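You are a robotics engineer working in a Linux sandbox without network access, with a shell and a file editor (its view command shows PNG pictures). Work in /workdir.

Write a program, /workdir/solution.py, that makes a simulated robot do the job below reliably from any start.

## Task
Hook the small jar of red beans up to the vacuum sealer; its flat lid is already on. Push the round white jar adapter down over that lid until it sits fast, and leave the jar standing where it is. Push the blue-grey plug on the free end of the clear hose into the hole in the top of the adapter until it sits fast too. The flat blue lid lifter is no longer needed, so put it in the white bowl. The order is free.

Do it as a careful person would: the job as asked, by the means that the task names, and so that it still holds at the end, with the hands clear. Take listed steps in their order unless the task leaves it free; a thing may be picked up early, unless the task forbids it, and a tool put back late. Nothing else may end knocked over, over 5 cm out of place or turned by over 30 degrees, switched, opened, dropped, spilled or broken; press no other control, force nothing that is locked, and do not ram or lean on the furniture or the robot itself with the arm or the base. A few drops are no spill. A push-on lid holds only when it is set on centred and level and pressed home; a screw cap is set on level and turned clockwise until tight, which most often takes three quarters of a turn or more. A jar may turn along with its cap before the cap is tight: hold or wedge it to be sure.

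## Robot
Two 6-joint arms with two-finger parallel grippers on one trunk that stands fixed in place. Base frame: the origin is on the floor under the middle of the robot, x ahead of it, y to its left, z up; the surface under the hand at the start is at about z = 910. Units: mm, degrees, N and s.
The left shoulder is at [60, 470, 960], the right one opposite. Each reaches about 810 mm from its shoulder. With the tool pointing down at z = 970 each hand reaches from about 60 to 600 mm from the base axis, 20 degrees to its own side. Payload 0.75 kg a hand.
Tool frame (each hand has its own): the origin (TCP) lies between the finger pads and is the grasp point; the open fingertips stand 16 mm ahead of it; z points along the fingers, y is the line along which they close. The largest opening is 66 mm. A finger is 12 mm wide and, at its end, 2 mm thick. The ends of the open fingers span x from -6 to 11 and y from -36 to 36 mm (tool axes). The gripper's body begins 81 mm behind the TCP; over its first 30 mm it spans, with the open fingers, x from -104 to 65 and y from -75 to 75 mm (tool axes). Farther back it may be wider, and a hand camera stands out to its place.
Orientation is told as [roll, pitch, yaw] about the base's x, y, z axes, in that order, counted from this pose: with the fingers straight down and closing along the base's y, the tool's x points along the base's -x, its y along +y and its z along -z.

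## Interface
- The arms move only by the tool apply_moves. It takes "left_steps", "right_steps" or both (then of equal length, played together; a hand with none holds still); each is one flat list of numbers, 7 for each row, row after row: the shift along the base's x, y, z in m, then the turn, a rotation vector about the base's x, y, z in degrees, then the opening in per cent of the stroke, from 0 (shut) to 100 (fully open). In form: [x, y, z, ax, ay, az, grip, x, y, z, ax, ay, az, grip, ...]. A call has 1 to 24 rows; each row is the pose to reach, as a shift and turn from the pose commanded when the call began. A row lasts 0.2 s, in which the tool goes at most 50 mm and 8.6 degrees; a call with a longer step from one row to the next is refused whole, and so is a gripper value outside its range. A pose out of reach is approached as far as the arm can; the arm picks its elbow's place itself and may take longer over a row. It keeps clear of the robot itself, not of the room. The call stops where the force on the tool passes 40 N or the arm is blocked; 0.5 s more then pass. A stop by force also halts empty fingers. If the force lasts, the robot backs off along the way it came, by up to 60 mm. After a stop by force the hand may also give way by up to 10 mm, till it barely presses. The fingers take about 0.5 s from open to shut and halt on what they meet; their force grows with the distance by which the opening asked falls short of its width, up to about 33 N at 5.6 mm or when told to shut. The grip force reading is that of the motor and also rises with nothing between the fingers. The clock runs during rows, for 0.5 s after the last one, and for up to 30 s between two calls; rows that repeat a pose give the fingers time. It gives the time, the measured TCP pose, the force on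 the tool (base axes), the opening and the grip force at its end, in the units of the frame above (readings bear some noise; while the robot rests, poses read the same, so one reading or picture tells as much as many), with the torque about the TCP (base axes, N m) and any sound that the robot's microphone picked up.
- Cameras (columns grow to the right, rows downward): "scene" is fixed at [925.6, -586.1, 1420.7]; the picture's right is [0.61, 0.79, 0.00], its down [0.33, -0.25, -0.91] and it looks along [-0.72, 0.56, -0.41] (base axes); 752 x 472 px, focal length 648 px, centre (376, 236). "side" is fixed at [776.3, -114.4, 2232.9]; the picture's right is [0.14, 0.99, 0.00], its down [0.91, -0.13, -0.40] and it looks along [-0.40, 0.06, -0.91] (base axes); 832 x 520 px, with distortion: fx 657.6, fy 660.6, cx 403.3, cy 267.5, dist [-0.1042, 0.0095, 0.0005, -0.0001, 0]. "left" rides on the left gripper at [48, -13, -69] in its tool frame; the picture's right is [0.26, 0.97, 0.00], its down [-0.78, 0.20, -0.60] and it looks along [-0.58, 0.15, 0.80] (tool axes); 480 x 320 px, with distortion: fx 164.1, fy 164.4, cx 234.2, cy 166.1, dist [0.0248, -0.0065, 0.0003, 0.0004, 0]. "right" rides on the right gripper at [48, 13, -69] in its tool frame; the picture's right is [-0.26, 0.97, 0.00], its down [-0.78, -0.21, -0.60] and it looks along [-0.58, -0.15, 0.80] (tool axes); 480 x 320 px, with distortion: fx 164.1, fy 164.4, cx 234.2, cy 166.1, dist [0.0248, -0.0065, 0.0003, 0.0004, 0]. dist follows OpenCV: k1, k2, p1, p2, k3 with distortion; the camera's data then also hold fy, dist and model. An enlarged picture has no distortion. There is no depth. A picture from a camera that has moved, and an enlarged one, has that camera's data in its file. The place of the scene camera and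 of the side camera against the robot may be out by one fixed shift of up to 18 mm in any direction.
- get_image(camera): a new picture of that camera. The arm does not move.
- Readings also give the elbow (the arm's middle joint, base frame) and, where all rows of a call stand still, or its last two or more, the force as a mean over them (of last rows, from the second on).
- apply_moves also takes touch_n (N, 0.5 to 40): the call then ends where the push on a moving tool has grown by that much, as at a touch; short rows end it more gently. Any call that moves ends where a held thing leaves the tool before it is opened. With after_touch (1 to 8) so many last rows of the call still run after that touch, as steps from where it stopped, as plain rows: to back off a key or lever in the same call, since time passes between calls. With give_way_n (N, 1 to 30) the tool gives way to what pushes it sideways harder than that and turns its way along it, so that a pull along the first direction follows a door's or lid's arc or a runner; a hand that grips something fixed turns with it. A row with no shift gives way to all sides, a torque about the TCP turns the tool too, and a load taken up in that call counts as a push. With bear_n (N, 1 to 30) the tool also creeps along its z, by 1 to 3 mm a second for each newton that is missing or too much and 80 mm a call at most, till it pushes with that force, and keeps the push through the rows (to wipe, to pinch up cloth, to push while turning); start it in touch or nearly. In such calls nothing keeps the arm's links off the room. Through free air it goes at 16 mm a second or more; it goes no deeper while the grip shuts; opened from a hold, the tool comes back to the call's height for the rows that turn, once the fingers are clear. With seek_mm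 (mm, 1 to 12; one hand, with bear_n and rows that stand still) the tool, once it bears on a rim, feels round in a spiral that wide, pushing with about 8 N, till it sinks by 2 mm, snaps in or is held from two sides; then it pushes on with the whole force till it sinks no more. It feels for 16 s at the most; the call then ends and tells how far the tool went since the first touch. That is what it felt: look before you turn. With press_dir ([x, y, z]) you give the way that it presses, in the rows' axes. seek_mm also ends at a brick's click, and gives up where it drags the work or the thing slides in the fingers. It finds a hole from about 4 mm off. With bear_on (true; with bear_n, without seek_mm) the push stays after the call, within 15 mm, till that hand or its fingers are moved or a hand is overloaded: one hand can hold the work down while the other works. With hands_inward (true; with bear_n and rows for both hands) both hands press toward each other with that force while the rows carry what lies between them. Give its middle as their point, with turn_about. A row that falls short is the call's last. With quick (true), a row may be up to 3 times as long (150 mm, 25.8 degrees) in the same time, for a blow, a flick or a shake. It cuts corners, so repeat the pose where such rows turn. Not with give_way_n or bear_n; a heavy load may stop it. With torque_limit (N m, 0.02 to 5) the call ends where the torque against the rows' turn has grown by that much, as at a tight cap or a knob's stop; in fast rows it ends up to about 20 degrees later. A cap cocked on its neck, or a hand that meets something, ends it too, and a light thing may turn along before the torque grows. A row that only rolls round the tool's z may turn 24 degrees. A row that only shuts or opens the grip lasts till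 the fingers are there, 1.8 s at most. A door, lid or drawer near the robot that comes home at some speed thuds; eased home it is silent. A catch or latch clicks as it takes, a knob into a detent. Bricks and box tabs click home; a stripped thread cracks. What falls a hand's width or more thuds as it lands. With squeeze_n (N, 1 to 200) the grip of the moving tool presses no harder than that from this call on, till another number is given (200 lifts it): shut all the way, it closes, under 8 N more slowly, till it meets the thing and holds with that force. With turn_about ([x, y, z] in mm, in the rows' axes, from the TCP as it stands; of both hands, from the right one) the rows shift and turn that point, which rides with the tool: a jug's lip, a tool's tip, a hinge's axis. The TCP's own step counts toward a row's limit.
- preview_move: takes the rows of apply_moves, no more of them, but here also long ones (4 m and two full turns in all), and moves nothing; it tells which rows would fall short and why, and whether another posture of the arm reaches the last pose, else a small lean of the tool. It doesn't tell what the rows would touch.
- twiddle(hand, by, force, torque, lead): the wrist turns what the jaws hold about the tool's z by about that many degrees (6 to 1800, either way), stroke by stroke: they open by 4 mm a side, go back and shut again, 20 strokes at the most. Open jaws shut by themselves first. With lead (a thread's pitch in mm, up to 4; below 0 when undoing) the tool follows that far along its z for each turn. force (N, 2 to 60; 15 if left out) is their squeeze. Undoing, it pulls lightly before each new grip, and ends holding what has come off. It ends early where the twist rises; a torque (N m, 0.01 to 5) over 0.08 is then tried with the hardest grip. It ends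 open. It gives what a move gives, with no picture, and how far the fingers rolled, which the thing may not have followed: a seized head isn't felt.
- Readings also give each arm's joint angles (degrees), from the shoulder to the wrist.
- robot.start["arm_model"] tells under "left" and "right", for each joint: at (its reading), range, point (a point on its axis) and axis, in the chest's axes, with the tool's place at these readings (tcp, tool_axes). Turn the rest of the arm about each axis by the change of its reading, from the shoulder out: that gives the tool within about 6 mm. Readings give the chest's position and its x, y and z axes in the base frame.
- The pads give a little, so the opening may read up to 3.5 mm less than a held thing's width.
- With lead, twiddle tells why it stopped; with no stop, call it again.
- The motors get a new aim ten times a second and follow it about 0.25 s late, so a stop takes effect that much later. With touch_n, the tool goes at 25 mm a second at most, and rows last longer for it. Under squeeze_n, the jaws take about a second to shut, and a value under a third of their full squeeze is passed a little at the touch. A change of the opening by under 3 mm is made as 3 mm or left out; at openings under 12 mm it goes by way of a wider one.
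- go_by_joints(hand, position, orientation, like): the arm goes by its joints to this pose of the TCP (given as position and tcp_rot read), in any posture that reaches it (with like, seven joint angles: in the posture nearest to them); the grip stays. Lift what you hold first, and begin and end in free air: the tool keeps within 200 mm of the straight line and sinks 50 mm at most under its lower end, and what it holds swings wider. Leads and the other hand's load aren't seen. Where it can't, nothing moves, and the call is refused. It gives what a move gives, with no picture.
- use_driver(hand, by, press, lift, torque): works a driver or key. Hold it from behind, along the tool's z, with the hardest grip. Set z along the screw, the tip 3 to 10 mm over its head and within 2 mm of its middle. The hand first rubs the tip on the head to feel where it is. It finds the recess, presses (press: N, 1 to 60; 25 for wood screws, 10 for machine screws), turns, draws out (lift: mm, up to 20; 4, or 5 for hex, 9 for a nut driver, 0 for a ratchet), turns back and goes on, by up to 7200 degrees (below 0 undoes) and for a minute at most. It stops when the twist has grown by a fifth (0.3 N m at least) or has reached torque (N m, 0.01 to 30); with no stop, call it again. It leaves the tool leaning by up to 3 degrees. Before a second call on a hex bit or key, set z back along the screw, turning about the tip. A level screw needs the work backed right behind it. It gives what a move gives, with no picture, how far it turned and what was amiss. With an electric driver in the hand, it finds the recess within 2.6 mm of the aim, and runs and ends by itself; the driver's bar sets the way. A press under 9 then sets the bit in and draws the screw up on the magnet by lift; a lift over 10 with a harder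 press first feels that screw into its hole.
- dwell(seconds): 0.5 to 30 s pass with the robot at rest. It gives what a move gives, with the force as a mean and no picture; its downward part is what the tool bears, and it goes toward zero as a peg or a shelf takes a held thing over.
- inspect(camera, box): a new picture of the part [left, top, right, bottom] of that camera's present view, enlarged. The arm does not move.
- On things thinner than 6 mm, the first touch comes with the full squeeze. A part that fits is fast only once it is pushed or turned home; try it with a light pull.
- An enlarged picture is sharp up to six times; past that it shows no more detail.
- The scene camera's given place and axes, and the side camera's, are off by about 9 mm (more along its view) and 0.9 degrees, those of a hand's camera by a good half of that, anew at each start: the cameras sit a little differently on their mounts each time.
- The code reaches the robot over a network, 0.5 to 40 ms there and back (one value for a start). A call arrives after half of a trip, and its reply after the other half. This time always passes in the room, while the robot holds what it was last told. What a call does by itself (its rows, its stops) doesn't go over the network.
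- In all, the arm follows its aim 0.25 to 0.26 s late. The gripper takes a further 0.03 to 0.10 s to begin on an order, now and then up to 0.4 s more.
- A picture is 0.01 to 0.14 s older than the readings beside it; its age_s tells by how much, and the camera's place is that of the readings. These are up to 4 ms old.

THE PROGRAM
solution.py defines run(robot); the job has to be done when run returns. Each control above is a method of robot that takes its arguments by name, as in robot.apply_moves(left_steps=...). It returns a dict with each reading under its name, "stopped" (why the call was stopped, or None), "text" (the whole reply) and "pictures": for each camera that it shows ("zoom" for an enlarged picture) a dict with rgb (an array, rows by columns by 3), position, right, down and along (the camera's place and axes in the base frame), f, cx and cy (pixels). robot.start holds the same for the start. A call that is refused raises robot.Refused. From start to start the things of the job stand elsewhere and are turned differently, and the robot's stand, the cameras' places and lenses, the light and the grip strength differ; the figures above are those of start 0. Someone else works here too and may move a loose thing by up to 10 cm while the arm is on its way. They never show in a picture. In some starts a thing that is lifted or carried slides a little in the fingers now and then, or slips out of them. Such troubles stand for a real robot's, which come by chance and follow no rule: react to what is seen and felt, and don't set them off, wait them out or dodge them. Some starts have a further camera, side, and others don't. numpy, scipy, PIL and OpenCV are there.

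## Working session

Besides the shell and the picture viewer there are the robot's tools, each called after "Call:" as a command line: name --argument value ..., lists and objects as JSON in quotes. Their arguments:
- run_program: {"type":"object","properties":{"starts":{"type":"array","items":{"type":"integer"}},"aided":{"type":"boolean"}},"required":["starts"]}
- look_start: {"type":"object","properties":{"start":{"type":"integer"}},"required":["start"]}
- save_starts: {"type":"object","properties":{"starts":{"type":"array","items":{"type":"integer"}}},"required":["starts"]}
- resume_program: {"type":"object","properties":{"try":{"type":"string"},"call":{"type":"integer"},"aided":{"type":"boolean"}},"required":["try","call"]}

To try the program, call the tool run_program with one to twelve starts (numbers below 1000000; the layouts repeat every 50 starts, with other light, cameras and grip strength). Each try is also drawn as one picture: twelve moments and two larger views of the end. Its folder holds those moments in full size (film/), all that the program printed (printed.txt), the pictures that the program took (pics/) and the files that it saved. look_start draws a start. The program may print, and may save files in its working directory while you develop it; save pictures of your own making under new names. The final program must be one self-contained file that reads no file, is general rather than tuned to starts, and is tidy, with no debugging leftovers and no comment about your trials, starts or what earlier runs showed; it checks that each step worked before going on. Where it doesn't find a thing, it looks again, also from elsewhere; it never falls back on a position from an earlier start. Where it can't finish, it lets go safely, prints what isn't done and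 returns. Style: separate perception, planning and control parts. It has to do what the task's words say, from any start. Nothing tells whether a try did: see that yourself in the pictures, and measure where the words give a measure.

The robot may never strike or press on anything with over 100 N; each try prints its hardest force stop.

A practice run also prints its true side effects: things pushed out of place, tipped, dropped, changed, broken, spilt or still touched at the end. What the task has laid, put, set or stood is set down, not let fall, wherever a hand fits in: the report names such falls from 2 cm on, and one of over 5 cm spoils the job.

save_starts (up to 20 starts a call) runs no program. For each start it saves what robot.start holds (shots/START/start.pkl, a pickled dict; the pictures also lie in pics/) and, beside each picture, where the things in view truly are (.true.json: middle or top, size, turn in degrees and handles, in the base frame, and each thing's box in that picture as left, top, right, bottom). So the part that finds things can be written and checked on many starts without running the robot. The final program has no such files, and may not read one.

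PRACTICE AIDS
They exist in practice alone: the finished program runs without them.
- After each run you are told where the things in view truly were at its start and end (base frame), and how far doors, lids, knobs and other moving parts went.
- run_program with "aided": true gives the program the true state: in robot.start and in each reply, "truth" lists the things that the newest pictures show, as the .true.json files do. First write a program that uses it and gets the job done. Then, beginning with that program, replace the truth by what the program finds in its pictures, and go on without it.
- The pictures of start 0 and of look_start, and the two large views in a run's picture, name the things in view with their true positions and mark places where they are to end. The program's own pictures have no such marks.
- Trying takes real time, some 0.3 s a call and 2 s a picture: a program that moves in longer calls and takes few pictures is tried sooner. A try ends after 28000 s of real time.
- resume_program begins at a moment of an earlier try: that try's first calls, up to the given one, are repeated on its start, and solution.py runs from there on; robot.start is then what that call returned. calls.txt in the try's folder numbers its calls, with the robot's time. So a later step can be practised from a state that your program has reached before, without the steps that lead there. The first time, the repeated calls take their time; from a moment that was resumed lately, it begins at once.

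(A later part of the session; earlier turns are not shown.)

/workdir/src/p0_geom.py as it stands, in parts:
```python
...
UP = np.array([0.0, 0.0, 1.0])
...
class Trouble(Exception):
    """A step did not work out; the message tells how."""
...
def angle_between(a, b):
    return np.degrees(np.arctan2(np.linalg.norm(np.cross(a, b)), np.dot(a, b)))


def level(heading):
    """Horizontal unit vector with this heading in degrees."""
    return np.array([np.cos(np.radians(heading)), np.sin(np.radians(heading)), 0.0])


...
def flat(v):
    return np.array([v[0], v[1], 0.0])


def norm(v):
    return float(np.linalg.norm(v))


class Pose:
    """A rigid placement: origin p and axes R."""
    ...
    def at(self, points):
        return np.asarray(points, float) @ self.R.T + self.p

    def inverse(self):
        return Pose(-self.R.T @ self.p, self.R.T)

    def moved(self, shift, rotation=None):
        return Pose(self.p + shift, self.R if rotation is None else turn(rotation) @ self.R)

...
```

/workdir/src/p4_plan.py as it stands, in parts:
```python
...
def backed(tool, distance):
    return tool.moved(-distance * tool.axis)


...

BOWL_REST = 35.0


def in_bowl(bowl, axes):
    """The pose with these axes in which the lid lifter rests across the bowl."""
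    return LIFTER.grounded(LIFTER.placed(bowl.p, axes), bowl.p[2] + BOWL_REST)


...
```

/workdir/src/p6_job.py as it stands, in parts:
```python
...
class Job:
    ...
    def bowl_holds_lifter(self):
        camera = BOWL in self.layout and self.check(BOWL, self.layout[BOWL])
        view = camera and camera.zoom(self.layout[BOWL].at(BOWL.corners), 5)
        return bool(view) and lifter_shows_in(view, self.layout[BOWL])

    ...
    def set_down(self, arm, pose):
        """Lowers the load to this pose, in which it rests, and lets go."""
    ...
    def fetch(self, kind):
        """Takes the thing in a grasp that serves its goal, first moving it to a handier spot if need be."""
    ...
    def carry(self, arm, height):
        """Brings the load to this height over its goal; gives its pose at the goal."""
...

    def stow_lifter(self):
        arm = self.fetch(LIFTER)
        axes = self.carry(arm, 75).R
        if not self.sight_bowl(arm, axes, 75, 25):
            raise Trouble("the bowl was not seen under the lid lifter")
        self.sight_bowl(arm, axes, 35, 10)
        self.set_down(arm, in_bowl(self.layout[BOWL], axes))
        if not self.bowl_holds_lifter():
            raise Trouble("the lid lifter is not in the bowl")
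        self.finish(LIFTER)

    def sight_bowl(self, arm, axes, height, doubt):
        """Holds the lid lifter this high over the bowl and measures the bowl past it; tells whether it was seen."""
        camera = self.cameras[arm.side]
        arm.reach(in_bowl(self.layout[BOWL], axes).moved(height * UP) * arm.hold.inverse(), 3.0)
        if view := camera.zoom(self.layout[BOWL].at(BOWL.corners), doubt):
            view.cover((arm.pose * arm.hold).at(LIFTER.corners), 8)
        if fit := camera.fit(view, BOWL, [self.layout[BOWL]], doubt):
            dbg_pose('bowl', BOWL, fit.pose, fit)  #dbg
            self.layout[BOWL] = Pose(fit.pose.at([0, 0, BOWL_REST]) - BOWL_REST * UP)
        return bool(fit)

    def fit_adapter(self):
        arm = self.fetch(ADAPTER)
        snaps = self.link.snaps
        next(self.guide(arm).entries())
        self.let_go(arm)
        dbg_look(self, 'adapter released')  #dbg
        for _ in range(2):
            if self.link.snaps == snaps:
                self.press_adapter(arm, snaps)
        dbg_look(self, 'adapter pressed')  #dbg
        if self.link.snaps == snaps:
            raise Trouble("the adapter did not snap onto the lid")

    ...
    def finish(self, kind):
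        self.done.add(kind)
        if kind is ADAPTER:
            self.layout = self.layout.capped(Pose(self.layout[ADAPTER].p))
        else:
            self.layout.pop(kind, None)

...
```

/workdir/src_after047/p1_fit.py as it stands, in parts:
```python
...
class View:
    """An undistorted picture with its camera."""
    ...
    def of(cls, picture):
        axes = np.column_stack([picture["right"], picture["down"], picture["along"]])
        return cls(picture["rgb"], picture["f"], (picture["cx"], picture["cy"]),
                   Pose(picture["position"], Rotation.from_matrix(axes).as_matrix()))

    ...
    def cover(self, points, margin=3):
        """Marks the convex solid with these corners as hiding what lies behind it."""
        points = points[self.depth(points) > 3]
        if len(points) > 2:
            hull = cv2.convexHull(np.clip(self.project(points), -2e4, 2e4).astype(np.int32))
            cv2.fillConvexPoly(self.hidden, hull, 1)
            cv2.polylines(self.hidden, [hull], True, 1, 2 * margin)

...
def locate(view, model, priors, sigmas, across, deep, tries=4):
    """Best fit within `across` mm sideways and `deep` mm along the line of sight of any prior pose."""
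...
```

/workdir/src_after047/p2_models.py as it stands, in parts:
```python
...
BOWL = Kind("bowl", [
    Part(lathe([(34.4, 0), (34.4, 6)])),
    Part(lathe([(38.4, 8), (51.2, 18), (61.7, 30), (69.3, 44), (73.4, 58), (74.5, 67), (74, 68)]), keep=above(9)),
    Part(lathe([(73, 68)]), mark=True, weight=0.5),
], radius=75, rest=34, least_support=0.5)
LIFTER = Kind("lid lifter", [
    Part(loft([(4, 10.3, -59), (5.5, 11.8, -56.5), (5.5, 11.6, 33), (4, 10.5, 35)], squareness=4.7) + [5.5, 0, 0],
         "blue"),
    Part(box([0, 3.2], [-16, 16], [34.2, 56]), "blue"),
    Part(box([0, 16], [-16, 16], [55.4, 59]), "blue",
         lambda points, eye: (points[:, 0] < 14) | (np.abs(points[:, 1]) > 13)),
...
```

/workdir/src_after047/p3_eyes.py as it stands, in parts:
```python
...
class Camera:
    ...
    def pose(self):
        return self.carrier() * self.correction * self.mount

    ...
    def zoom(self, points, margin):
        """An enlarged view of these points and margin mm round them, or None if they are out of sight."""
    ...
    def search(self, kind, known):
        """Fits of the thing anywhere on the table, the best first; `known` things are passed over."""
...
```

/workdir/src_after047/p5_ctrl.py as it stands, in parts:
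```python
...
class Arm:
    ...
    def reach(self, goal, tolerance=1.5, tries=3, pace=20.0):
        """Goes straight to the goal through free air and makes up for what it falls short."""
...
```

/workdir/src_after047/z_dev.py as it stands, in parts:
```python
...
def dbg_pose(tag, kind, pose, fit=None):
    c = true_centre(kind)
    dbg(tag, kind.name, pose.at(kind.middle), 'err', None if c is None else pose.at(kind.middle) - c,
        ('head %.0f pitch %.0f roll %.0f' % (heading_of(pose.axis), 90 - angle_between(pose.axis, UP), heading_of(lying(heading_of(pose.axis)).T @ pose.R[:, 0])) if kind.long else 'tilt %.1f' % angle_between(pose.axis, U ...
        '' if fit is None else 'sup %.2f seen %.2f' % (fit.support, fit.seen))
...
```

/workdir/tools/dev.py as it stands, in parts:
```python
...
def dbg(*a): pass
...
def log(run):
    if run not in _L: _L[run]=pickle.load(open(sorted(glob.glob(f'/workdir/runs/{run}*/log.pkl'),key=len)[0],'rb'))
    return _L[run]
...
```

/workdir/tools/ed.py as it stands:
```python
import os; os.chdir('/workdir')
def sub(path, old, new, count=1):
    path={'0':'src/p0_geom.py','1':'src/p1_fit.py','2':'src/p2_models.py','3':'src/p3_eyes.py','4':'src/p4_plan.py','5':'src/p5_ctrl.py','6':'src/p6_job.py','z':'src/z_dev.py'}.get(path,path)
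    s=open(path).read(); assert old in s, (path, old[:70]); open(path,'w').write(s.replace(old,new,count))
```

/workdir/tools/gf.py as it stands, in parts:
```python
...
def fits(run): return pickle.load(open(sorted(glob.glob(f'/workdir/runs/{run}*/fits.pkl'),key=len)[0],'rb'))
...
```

```bash
cd /workdir && cat > tools/b1.py <<'E'
# collect the bowl looks made with the lifter in hand
exec(open('/workdir/tools/dev.py').read())
import re,gc
out=[]
for f in sorted(glob.glob('/workdir/runs/0[34]*/dbg.txt')):
    d=os.path.dirname(f); lines=open(f).read().split('\n')
    if not os.path.exists(d+'/log.pkl') or not any('carried lid lifter' in l for l in lines): continue
    F=pickle.load(open(d+'/fits.pkl','rb')); L={e['n']:e for e in pickle.load(open(d+'/log.pkl','rb'))}
    prior=None
    for i,l in enumerate(lines):
        m=re.search(r'check \w+ bowl \[([^\]]*)\]',l)
        if m: prior=np.array(m.group(1).split(),float)
        if 'carried lid lifter' in l:
            n=int(l.split()[0]); fs=[x for x in F if n<x['n']<=n+9 and x['kind']=='bowl']
            for k,x in enumerate(fs[:2]):
                e=L[x['n']]; p=e['r']['pictures']['zoom']
                tr=e['truth'].get('used dish',{}).get('centre')
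                out.append(dict(run=d.split('/')[-1],k=k,n=x['n'],pic=p,fit=x,prior=prior,true=tr))
    del L; gc.collect()
pickle.dump(out,open('/workdir/exp/bowl_looks.pkl','wb'))
print(len(out))
for o in out:
    x=o['fit']; P=Pose(*x['pose']); V=Pose(*x['view'])
    print(o['run'],o['k'],o['n'],'cam tilt %.0f h %.0f d %.0f'%(angle_between(V.axis,-UP),V.p[2]-o['prior'][2]-34,norm(flat(V.p-o['prior']))),'sup %.2f seen %.2f'%(x['support'],x['seen']),(P.at(BOWL.middle)-o['prior']).round())
E
python tools/b1.py 2>&1 | tail -130 | cut -c1-100
```

```text
77
036_start135 0 52 cam tilt 46 h 118 d 62 sup 0.75 seen 0.50 [ 1. -2. -3.]
036_start135 1 56 cam tilt 46 h 77 d 62 sup 0.75 seen 0.43 [ 4. -2. -4.]
036_start136 0 68 cam tilt 56 h 105 d 67 sup 0.83 seen 0.41 [-1.  1. -1.]
036_start136 1 70 cam tilt 56 h 64 d 69 sup 0.83 seen 0.39 [-2.  2. -1.]
036_start142 0 53 cam tilt 56 h 114 d 67 sup 0.80 seen 0.38 [ 2. -2. -4.]
036_start142 1 55 cam tilt 57 h 71 d 69 sup 0.83 seen 0.33 [ 1. -2. -4.]
036_start143 0 48 cam tilt 56 h 109 d 69 sup 0.81 seen 0.45 [1. 6. 1.]
036_start143 1 50 cam tilt 56 h 70 d 67 sup 0.83 seen 0.38 [2. 7. 1.]
036_start145 0 86 cam tilt 46 h 119 d 54 sup 0.74 seen 0.41 [-0. -1.  1.]
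036_start145 1 88 cam tilt 46 h 80 d 55 sup 0.73 seen 0.33 [ 1. -0.  1.]
036_start176 0 123 cam tilt 36 h 139 d 49 sup 0.69 seen 0.55 [-2.  4.  1.]
036_start176 1 125 cam tilt 36 h 99 d 54 sup 0.73 seen 0.47 [-2.  3.  1.]
039_start237 0 112 cam tilt 56 h 106 d 62 sup 0.81 seen 0.37 [ 3. -3. -5.]
039_start237 1 115 cam tilt 56 h 59 d 65 sup 0.74 seen 0.34 [ 1. -1. -7.]
039_start318 0 69 cam tilt 36 h 125 d 51 sup 0.77 seen 0.61 [-4. -2.  2.]
039_start318 1 71 cam tilt 36 h 86 d 57 sup 0.74 seen 0.53 [-3. -3.  2.]
040_start318 0 115 cam tilt 36 h 126 d 50 sup 0.74 seen 0.66 [-0. -1.  0.]
040_start318 1 117 cam tilt 37 h 87 d 53 sup 0.76 seen 0.54 [ 1. -3.  1.]
040_start401 0 48 cam tilt 56 h 117 d 73 sup 0.88 seen 0.44 [ 2. -3. -3.]
040_start401 1 50 cam tilt 56 h 74 d 76 sup 0.88 seen 0.40 [ 1. -4. -4.]
040_start407 0 48 cam tilt 36 h 125 d 53 sup 0.69 seen 0.64 [ 3. -4. -5.]
040_start407 1 52 cam tilt 36 h 78 d 55 sup 0.70 seen 0.49 [ 2. -5. -5.]
040_start409 0 53 cam tilt 36 h 134 d 47 sup 0.68 seen 0.54 [ 4. -1. -1.]
040_start409 1 56 cam tilt 36 h 92 d 46 sup 0.64 seen 0.41 [ 2. -1. -3.]
040_start412 0 54 cam tilt 56 h 119 d 68 sup 0.78 seen 0.40 [ 6. -1.  4.]
040_start412 1 56 cam tilt 56 h 83 d 71 sup 0.77 seen 0.37 [ 6. -0.  2.]
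040_start415 0 110 cam tilt 46 h 122 d 55 sup 0.83 seen 0.40 [ 3. -1.  4.]
040_start415 1 114 cam tilt 45 h 85 d 56 sup 0.81 seen 0.37 [2. 0. 3.]
040_start417 0 79 cam tilt 57 h 115 d 91 sup 0.74 seen 0.57 [ 3. -2. -2.]
040_start417 1 83 cam tilt 57 h 72 d 90 sup 0.59 seen 0.67 [ 3. -2. -1.]
040_start422 0 49 cam tilt 46 h 124 d 63 sup 0.77 seen 0.51 [2. 2. 0.]
040_start422 1 51 cam tilt 45 h 86 d 63 sup 0.74 seen 0.49 [ 3.  1. -0.]
040_start427 0 100 cam tilt 56 h 110 d 44 sup 0.96 seen 0.27 [ 1. -0. -1.]
040_start427 1 102 cam tilt 56 h 69 d 46 sup 0.98 seen 0.16 [ 1. -0. -2.]
040_start429 0 74 cam tilt 36 h 123 d 41 sup 0.80 seen 0.42 [-2. -6. -1.]
040_start429 1 76 cam tilt 36 h 86 d 44 sup 0.86 seen 0.35 [-3. -6. -1.]
041_start403 0 74 cam tilt 45 h 122 d 55 sup 0.70 seen 0.44 [-3.  1.  4.]
041_start403 1 76 cam tilt 46 h 86 d 61 sup 0.69 seen 0.41 [-1.  2.  5.]
043_start419 0 311 cam tilt 46 h 124 d 54 sup 0.80 seen 0.40 [-2.  1. -1.]
043_start419 1 313 cam tilt 46 h 81 d 59 sup 0.74 seen 0.36 [-3.  2. -1.]
044_start403 0 116 cam tilt 66 h 97 d 61 sup 0.89 seen 0.29 [ 4. -3.  2.]
044_start403 1 119 cam tilt 66 h 57 d 55 sup 0.98 seen 0.11 [ 3. -2.  2.]
044_start403 0 180 cam tilt 67 h 94 d 56 sup 0.94 seen 0.25 [ 6. -5. -2.]
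044_start403 1 183 cam tilt 66 h 50 d 51 sup 0.00 seen 0.00 [ 5. -5. -1.]
044_start403 0 241 cam tilt 66 h 95 d 55 sup 0.96 seen 0.23 [ 3. -7. -2.]
044_start403 1 243 cam tilt 66 h 55 d 56 sup 0.98 seen 0.11 [ 2. -7. -1.]
044_start403 0 402 cam tilt 56 h 110 d 48 sup 0.85 seen 0.32 [ 2. -4.  0.]
044_start403 1 406 cam tilt 56 h 69 d 45 sup 0.93 seen 0.17 [ 1. -5.  1.]
045_start502 0 147 cam tilt 57 h 110 d 63 sup 0.79 seen 0.34 [ 1. -0. -2.]
045_start502 1 149 cam tilt 57 h 69 d 65 sup 0.70 seen 0.31 [ 1. -1. -2.]
045_start503 0 115 cam tilt 47 h 132 d 56 sup 0.83 seen 0.42 [-4. -2.  0.]
045_start503 1 117 cam tilt 47 h 91 d 62 sup 0.75 seen 0.36 [-4. -1.  0.]
045_start507 0 48 cam tilt 46 h 116 d 63 sup 0.81 seen 0.51 [ 7. -2. -5.]
045_start507 1 50 cam tilt 46 h 72 d 63 sup 0.80 seen 0.42 [ 4. -2. -6.]
045_start514 0 47 cam tilt 46 h 115 d 61 sup 0.72 seen 0.51 [ 6. -4.  0.]
045_start514 1 49 cam tilt 46 h 77 d 64 sup 0.71 seen 0.44 [ 5. -6. -0.]
045_start519 0 55 cam tilt 46 h 129 d 59 sup 0.77 seen 0.48 [-1. -0. -1.]
045_start519 1 57 cam tilt 46 h 88 d 62 sup 0.75 seen 0.41 [-2. -1. -2.]
045_start520 0 47 cam tilt 37 h 141 d 43 sup 0.79 seen 0.46 [-1. -0. -1.]
045_start520 1 51 cam tilt 37 h 101 d 46 sup 0.80 seen 0.43 [-2.  1. -1.]
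045_start523 0 51 cam tilt 46 h 126 d 55 sup 0.77 seen 0.39 [-0.  5. -0.]
045_start523 1 54 cam tilt 46 h 84 d 58 sup 0.74 seen 0.37 [-0.  5. -1.]
045_start526 0 81 cam tilt 36 h 134 d 45 sup 0.69 seen 0.51 [-0. -8.  1.]
045_start526 1 88 cam tilt 77 h 265 d 692 sup 0.83 seen 1.00 [ -4. -21. -13.]
045_start532 0 53 cam tilt 46 h 116 d 61 sup 0.71 seen 0.47 [ 2. -4. -1.]
045_start532 1 55 cam tilt 46 h 77 d 64 sup 0.73 seen 0.40 [ 0. -4. -3.]
045_start537 0 146 cam tilt 56 h 112 d 67 sup 0.81 seen 0.40 [ 1. -2. -8.]
045_start537 1 150 cam tilt 56 h 62 d 69 sup 0.63 seen 0.34 [-0. -1. -8.]
045_start543 0 103 cam tilt 66 h 101 d 63 sup 0.92 seen 0.26 [3. 7. 4.]
045_start543 1 105 cam tilt 66 h 65 d 62 sup 0.94 seen 0.15 [1. 7. 5.]
045_start548 0 84 cam tilt 46 h 122 d 48 sup 0.89 seen 0.35 [-0. -1. -1.]
045_start548 1 88 cam tilt 46 h 80 d 48 sup 0.90 seen 0.27 [-1. -1. -1.]
049_start616 0 48 cam tilt 46 h 120 d 60 sup 0.73 seen 0.44 [  3. -10.  -4.]
049_start616 1 50 cam tilt 46 h 74 d 69 sup 0.79 seen 0.40 [  0. -10.  -6.]
049_start639 0 109 cam tilt 66 h 89 d 47 sup 0.98 seen 0.10 [ 1. -1.  5.]
049_start639 0 171 cam tilt 56 h 100 d 57 sup 0.86 seen 0.33 [2. 0. 4.]
049_start639 1 173 cam tilt 56 h 63 d 58 sup 0.92 seen 0.26 [2. 1. 3.]
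```

```bash
cd /workdir && cat > tools/b2.py <<'E'
exec(open('/workdir/tools/dev.py').read())
import re,gc
for f in sorted(glob.glob('/workdir/runs/04*/dbg.txt')):
    d=os.path.dirname(f); lines=open(f).read().split('\n')
    if not os.path.exists(d+'/log.pkl') or not any('carried lid lifter' in l for l in lines): continue
    L={e['n']:e for e in pickle.load(open(d+'/log.pkl','rb'))}
    for l in lines:
        if 'carried lid lifter' in l:
            n=int(l.split()[0]); side='left' if 'left_steps' in L[n]['kw'] else 'right'
            m=n+1
            while L[m]['name']!='inspect': m+=1
            a=np.array(L[n]['st'][side+'_position']); b=np.array(L[m]['st'][side+'_position']); T=L[m]['truth']
            rel=np.array(T['lid lifter']['centre'])-T['used dish']['centre']-[0,0,1+9+75] if 'lid lifter' in T else np.zeros(3)
            k=n
            while not (L[k]['name']=='apply_moves' and side+'_steps' in L[k]['kw'] and len(L[k]['kw'][side+'_steps'])==21 and L[k]['kw'][side+'_steps'][6]==0): k-=1
            j=n
            while not (L[j]['name']=='apply_moves' and L[j]['kw'].get(side+'_steps',[0]*7)[6]>0): j+=1
            print(d[-12:],side[0],'arrival-reached',(a-b).round(),'true off at look',rel.round(),'total',(a-b+rel).round(),'t: grip>carried %.0f >look %.0f >open %.0f'%tuple(L[x]['r']['time_s']-L[k]['r']['time_s'] for x in (n,m,j)))
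    del L; gc.collect()
E
python tools/b2.py 2>&1 | tail -50 | cut -c1-160
```

```text
Traceback (most recent call last):
  File "/workdir/tools/b2.py", line 18, in <module>
    print(d[-12:],side[0],'arrival-reached',(a-b).round(),'true off at look',rel.round(),'total',(a-b+rel).round(),'t: grip>carried %.0f >look %.0f >open %.0f'%
                                                                                                                                                                
  File "/workdir/tools/b2.py", line 18, in <genexpr>
    print(d[-12:],side[0],'arrival-reached',(a-b).round(),'true off at look',rel.round(),'total',(a-b+rel).round(),'t: grip>carried %.0f >look %.0f >open %.0f'%
                                                                                                                                                                
KeyError: 'time_s'
```

```bash
cd /workdir && sed -i "s/for x in (n,m,j)/for x in (n,m-1,j)/" tools/b2.py && python tools/b2.py 2>&1 | tail -50 | cut -c1-160
```

```text
040_start318 r arrival-reached [1. 4. 6.] true off at look [-1.  7. -1.] total [-0. 11.  5.] t: grip>carried 5 >look 6 >open 14
040_start401 r arrival-reached [3. 2. 2.] true off at look [-2.  4.  5.] total [1. 6. 7.] t: grip>carried 5 >look 6 >open 13
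040_start407 r arrival-reached [3. 2. 3.] true off at look [-2.  2.  6.] total [1. 4. 9.] t: grip>carried 4 >look 4 >open 14
040_start409 r arrival-reached [5. 5. 2.] true off at look [-4.  0.  2.] total [1. 5. 4.] t: grip>carried 4 >look 4 >open 12
040_start412 r arrival-reached [3. 2. 9.] true off at look [-5.  0.  0.] total [-2.  2.  9.] t: grip>carried 6 >look 7 >open 13
040_start415 r arrival-reached [ 2.  4. -6.] true off at look [ 0.  0. -1.] total [ 2.  4. -7.] t: grip>carried 3 >look 4 >open 12
040_start417 r arrival-reached [ 5.  3. 14.] true off at look [-4.  2.  2.] total [ 1.  5. 16.] t: grip>carried 6 >look 6 >open 16
040_start422 r arrival-reached [ 3.  3. 17.] true off at look [-2.  0.  0.] total [ 1.  3. 17.] t: grip>carried 5 >look 7 >open 15
040_start427 r arrival-reached [-1.  6.  4.] true off at look [-2.  0.  2.] total [-3.  6.  6.] t: grip>carried 6 >look 8 >open 16
040_start429 r arrival-reached [ 2.  0. -3.] true off at look [1. 9. 1.] total [ 3.  9. -2.] t: grip>carried 4 >look 6 >open 13
041_start403 r arrival-reached [ 1.  4. -3.] true off at look [ 1. -2. -4.] total [ 2.  2. -7.] t: grip>carried 5 >look 6 >open 14
043_start419 r arrival-reached [2. 4. 6.] true off at look [ 7. -4.  8.] total [ 9.  0. 14.] t: grip>carried 5 >look 6 >open 15
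044_start403 r arrival-reached [ 0.  4. 12.] true off at look [-10.   0.  -2.] total [-10.   4.  10.] t: grip>carried 6 >look 6 >open 23
044_start403 r arrival-reached [0. 5. 6.] true off at look [-8.  1. -1.] total [-8.  6.  5.] t: grip>carried 4 >look 5 >open 21
044_start403 r arrival-reached [1. 4. 7.] true off at look [-4.  4.  1.] total [-3.  8.  8.] t: grip>carried 4 >look 5 >open 21
044_start403 r arrival-reached [ 2.  3. -4.] true off at look [-2.  4.  0.] total [ 0.  7. -4.] t: grip>carried 5 >look 6 >open 16
045_start502 r arrival-reached [2. 2. 7.] true off at look [-2.  0.  0.] total [-0.  2.  7.] t: grip>carried 6 >look 7 >open 16
045_start503 r arrival-reached [2. 4. 9.] true off at look [5. 2. 1.] total [ 6.  6. 10.] t: grip>carried 5 >look 6 >open 14
045_start507 r arrival-reached [1. 5. 3.] true off at look [-2.  2.  6.] total [-1.  7.  9.] t: grip>carried 4 >look 6 >open 12
045_start514 r arrival-reached [0. 0. 0.] true off at look [-2.  7. -1.] total [-2.  7. -1.] t: grip>carried 5 >look 5 >open 11
045_start519 r arrival-reached [ 4.  2. -5.] true off at look [2. 0. 6.] total [6. 2. 1.] t: grip>carried 4 >look 5 >open 13
045_start520 r arrival-reached [ 0.  2. -4.] true off at look [ 4. -2.  6.] total [4. 0. 2.] t: grip>carried 6 >look 7 >open 17
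045_start523 r arrival-reached [4. 2. 8.] true off at look [ 4. -3.  7.] total [ 8. -1. 15.] t: grip>carried 3 >look 4 >open 11
045_start526 r arrival-reached [ 3.  4. 11.] true off at look [-5.  7. -5.] total [-2. 11.  6.] t: grip>carried 4 >look 5 >open 11
045_start532 r arrival-reached [6. 6. 8.] true off at look [-2.  3.  2.] total [ 4.  9. 10.] t: grip>carried 4 >look 5 >open 14
045_start537 r arrival-reached [2. 1. 0.] true off at look [1. 4. 7.] total [3. 5. 7.] t: grip>carried 6 >look 7 >open 17
045_start543 r arrival-reached [-0.  0.  4.] true off at look [-5. -8. -2.] total [-5. -8.  2.] t: grip>carried 7 >look 8 >open 16
045_start548 r arrival-reached [2. 3. 3.] true off at look [2. 1. 8.] total [ 4.  4. 11.] t: grip>carried 3 >look 5 >open 14
049_start616 r arrival-reached [ 1.  4. 15.] true off at look [0. 8. 5.] total [ 1. 12. 20.] t: grip>carried 4 >look 4 >open 13
049_start639 r arrival-reached [ 1.  1. 11.] true off at look [-2. -6. -3.] total [-1. -5.  8.] t: grip>carried 4 >look 5 >open 18
049_start639 r arrival-reached [0. 0. 0.] true off at look [-1. -4. -1.] total [-1. -4. -1.] t: grip>carried 6 >look 6 >open 13
```

```bash
cd /workdir && cat > tools/b3.py <<'E'
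exec(open('/workdir/tools/dev.py').read())
O=pickle.load(open('/workdir/exp/bowl_looks.pkl','rb'))
rng=np.random.default_rng(int(sys.argv[1])); K=int(sys.argv[1])
res={}
for i,o in enumerate(O):
    x=o['fit']
    if o['k']!=K or x['seen']==1 : continue
    v=View.of(o['pic']); v.pose=Pose(*x['view']); v.hidden=np.unpackbits(x['hidden'])[:v.hidden.size].reshape(v.hidden.shape)
    ref=Pose(*x['pose']).at([0,0,BOWL_REST]); s=''
    for off in (0,20,45,80):
        prior=Pose(o['prior']-34*UP+off*level(rng.uniform(0,360)))
        f=locate(v,BOWL.model,[prior],[25,25,13,4,4,.01],25,24,tries=15)
        ok=f.support>.5 and f.seen>.15; err=norm(f.pose.at([0,0,BOWL_REST])-ref)
        c='none' if not ok else 'ok' if err<6 else 'BAD'
        res.setdefault(off,collections.Counter())[c]+=1
        if c=='BAD' or (c=='none' and off<30): s+=' off%d %s err%.0f %.2f/%.2f'%(off,c,err,f.support,f.seen)
    if s: print(o['run'],'ref %.2f/%.2f'%(x['support'],x['seen']),s)
print(res)
E
(python tools/b3.py 1 > /tmp/b1.txt & python tools/b3.py 0 > /tmp/b0.txt; wait); cat /tmp/b1.txt; echo; cat /tmp/b0.txt
```

```text
036_start136 ref 0.83/0.39  off45 BAD err14 0.57/0.23
044_start403 ref 0.98/0.11  off0 none err0 0.99/0.13 off20 BAD err13 0.61/0.36 off80 BAD err101 0.51/0.15
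044_start403 ref 0.00/0.00  off0 BAD err33 0.84/0.27 off20 BAD err34 0.60/0.24 off45 BAD err41 0.66/0.28
044_start403 ref 0.98/0.11  off0 none err0 0.98/0.12 off20 none err33 0.00/0.00
044_start403 ref 0.93/0.17  off45 BAD err21 0.70/0.25
045_start507 ref 0.80/0.42  off45 BAD err16 0.78/0.23
045_start543 ref 0.94/0.15  off0 none err0 0.94/0.15 off20 BAD err39 0.72/0.32 off45 BAD err42 0.58/0.37 off80 BAD err80 0.61/0.17
{0: Counter({'ok': 33, 'none': 3, 'BAD': 1}), 20: Counter({'ok': 33, 'BAD': 3, 'none': 1}), 45: Counter({'ok': 23, 'none': 9, 'BAD': 5}), 80: Counter({'none': 33, 'ok': 2, 'BAD': 2})}

036_start145 ref 0.74/0.41  off45 BAD err6 0.54/0.41
040_start412 ref 0.78/0.40  off45 BAD err15 0.80/0.36
041_start403 ref 0.70/0.44  off80 BAD err14 0.57/0.38
044_start403 ref 0.85/0.32  off45 BAD err12 0.56/0.36
045_start532 ref 0.71/0.47  off45 BAD err19 0.56/0.42
049_start639 ref 0.98/0.10  off0 none err0 1.00/0.10 off20 none err13 0.00/0.00
{0: Counter({'ok': 38, 'none': 1}), 20: Counter({'ok': 38, 'none': 1}), 45: Counter({'ok': 30, 'none': 5, 'BAD': 4}), 80: Counter({'none': 36, 'ok': 2, 'BAD': 1})}
```

```bash
cd /workdir && cat > tools/b3.py <<'E'
exec(open('/workdir/tools/dev.py').read())
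O=pickle.load(open('/workdir/exp/bowl_looks.pkl','rb'))
K=int(sys.argv[1]); D=float(sys.argv[2]); rng=np.random.default_rng(K)
res={}
for i,o in enumerate(O):
    x=o['fit']
    if o['k']!=K or x['seen']==1 : continue
    v=View.of(o['pic']); v.pose=Pose(*x['view']); v.hidden=np.unpackbits(x['hidden'])[:v.hidden.size].reshape(v.hidden.shape)
    ref=Pose(*x['pose']).at([0,0,BOWL_REST]); s=''
    for off in (0,12,20,30,45,80):
        prior=Pose(o['prior']-34*UP+off*level(rng.uniform(0,360)))
        f=locate(v,BOWL.model,[prior],[D,D,13,4,4,.01],D,min(D,24),tries=15)
        ok=f.support>.5 and f.seen>.15 and norm(f.pose.at(BOWL.middle)-prior.at(BOWL.middle))<D; err=norm(f.pose.at([0,0,BOWL_REST])-ref)
        c='none' if not ok else 'ok' if err<6 else 'BAD'
        res.setdefault(off,collections.Counter())[c]+=1
        if c=='BAD' or (c=='none' and off<10): s+=' off%d %s err%.0f %.2f/%.2f'%(off,c,err,f.support,f.seen)
    if s: print(o['run'],'ref %.2f/%.2f'%(x['support'],x['seen']),s)
print(res)
E
(python tools/b3.py 1 15 > /tmp/b1.txt & python tools/b3.py 0 25 > /tmp/b0.txt; wait); cat /tmp/b1.txt; echo; cat /tmp/b0.txt
```

```text
044_start403 ref 0.98/0.11  off0 none err0 1.00/0.10
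044_start403 ref 0.00/0.00  off0 none err5 0.00/0.00
044_start403 ref 0.98/0.11  off0 none err0 0.99/0.10
045_start543 ref 0.94/0.15  off0 none err0 0.94/0.15
{0: Counter({'ok': 33, 'none': 4}), 12: Counter({'ok': 29, 'none': 8}), 20: Counter({'none': 37}), 30: Counter({'none': 37}), 45: Counter({'none': 37}), 80: Counter({'none': 37})}

049_start639 ref 0.98/0.10  off0 none err0 1.00/0.10
{0: Counter({'ok': 38, 'none': 1}), 12: Counter({'ok': 38, 'none': 1}), 20: Counter({'ok': 35, 'none': 4}), 30: Counter({'none': 36, 'ok': 3}), 45: Counter({'none': 39}), 80: Counter({'none': 39})}
```

```bash
cd /workdir && cat > /tmp/e.py <<'E'
exec(open('/workdir/tools/ed.py').read())
s=open('src/p6_job.py').read()
a=s.index('    def stow_lifter(self):'); b=s.index('    def fit_adapter(self):')
s=s[:a]+'''    def stow_lifter(self):
        arm = self.fetch(LIFTER)
        place = self.carry(arm, OVER_RIM)
        self.sight_bowl(arm, place.moved(OVER_RIM * UP) * arm.hold.inverse())
        place = in_bowl(self.layout[BOWL], place.R)
        arm.reach(place.moved(OVER_RIM * UP) * arm.hold.inverse(), 8.0)
        self.set_down(arm, place)
        if not self.bowl_holds_lifter():
            raise Trouble("the lid lifter is not in the bowl")
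        self.finish(LIFTER)

    def sight_bowl(self, arm, tool):
        """Measures the bowl past the lid lifter from this tool pose or, failing that, from farther back."""
        camera, bowl = self.cameras[arm.side], self.layout[BOWL]
        for distance, doubt in ((0, 15), (70, 28)):
            arm.reach(backed(tool, distance), 3.0)
            if view := camera.zoom(bowl.at(BOWL.corners), doubt):
                view.cover((arm.pose * arm.hold).at(LIFTER.corners), 8)
            fit = camera.fit(view, BOWL, [bowl], doubt)
            if fit and norm(fit.pose.at(BOWL.middle) - bowl.at(BOWL.middle)) < doubt:
                dbg_pose('bowl from %d' % distance, BOWL, fit.pose, fit)  #dbg
                self.layout[BOWL] = Pose(fit.pose.at([0, 0, BOWL_REST]) - BOWL_REST * UP)
                return
        raise Trouble("the bowl was not seen under the lid lifter")

'''+s[b:]
open('src/p6_job.py','w').write(s)
sub('4','BOWL_REST = 35.0\n','''# The lid lifter rests this high over the bowl's foot, and clears the rim that much higher still.
BOWL_REST, OVER_RIM = 35.0, 40.0
''')
E
python /tmp/e.py && ./mk.sh dev
```

```text
2117 solution.py
```

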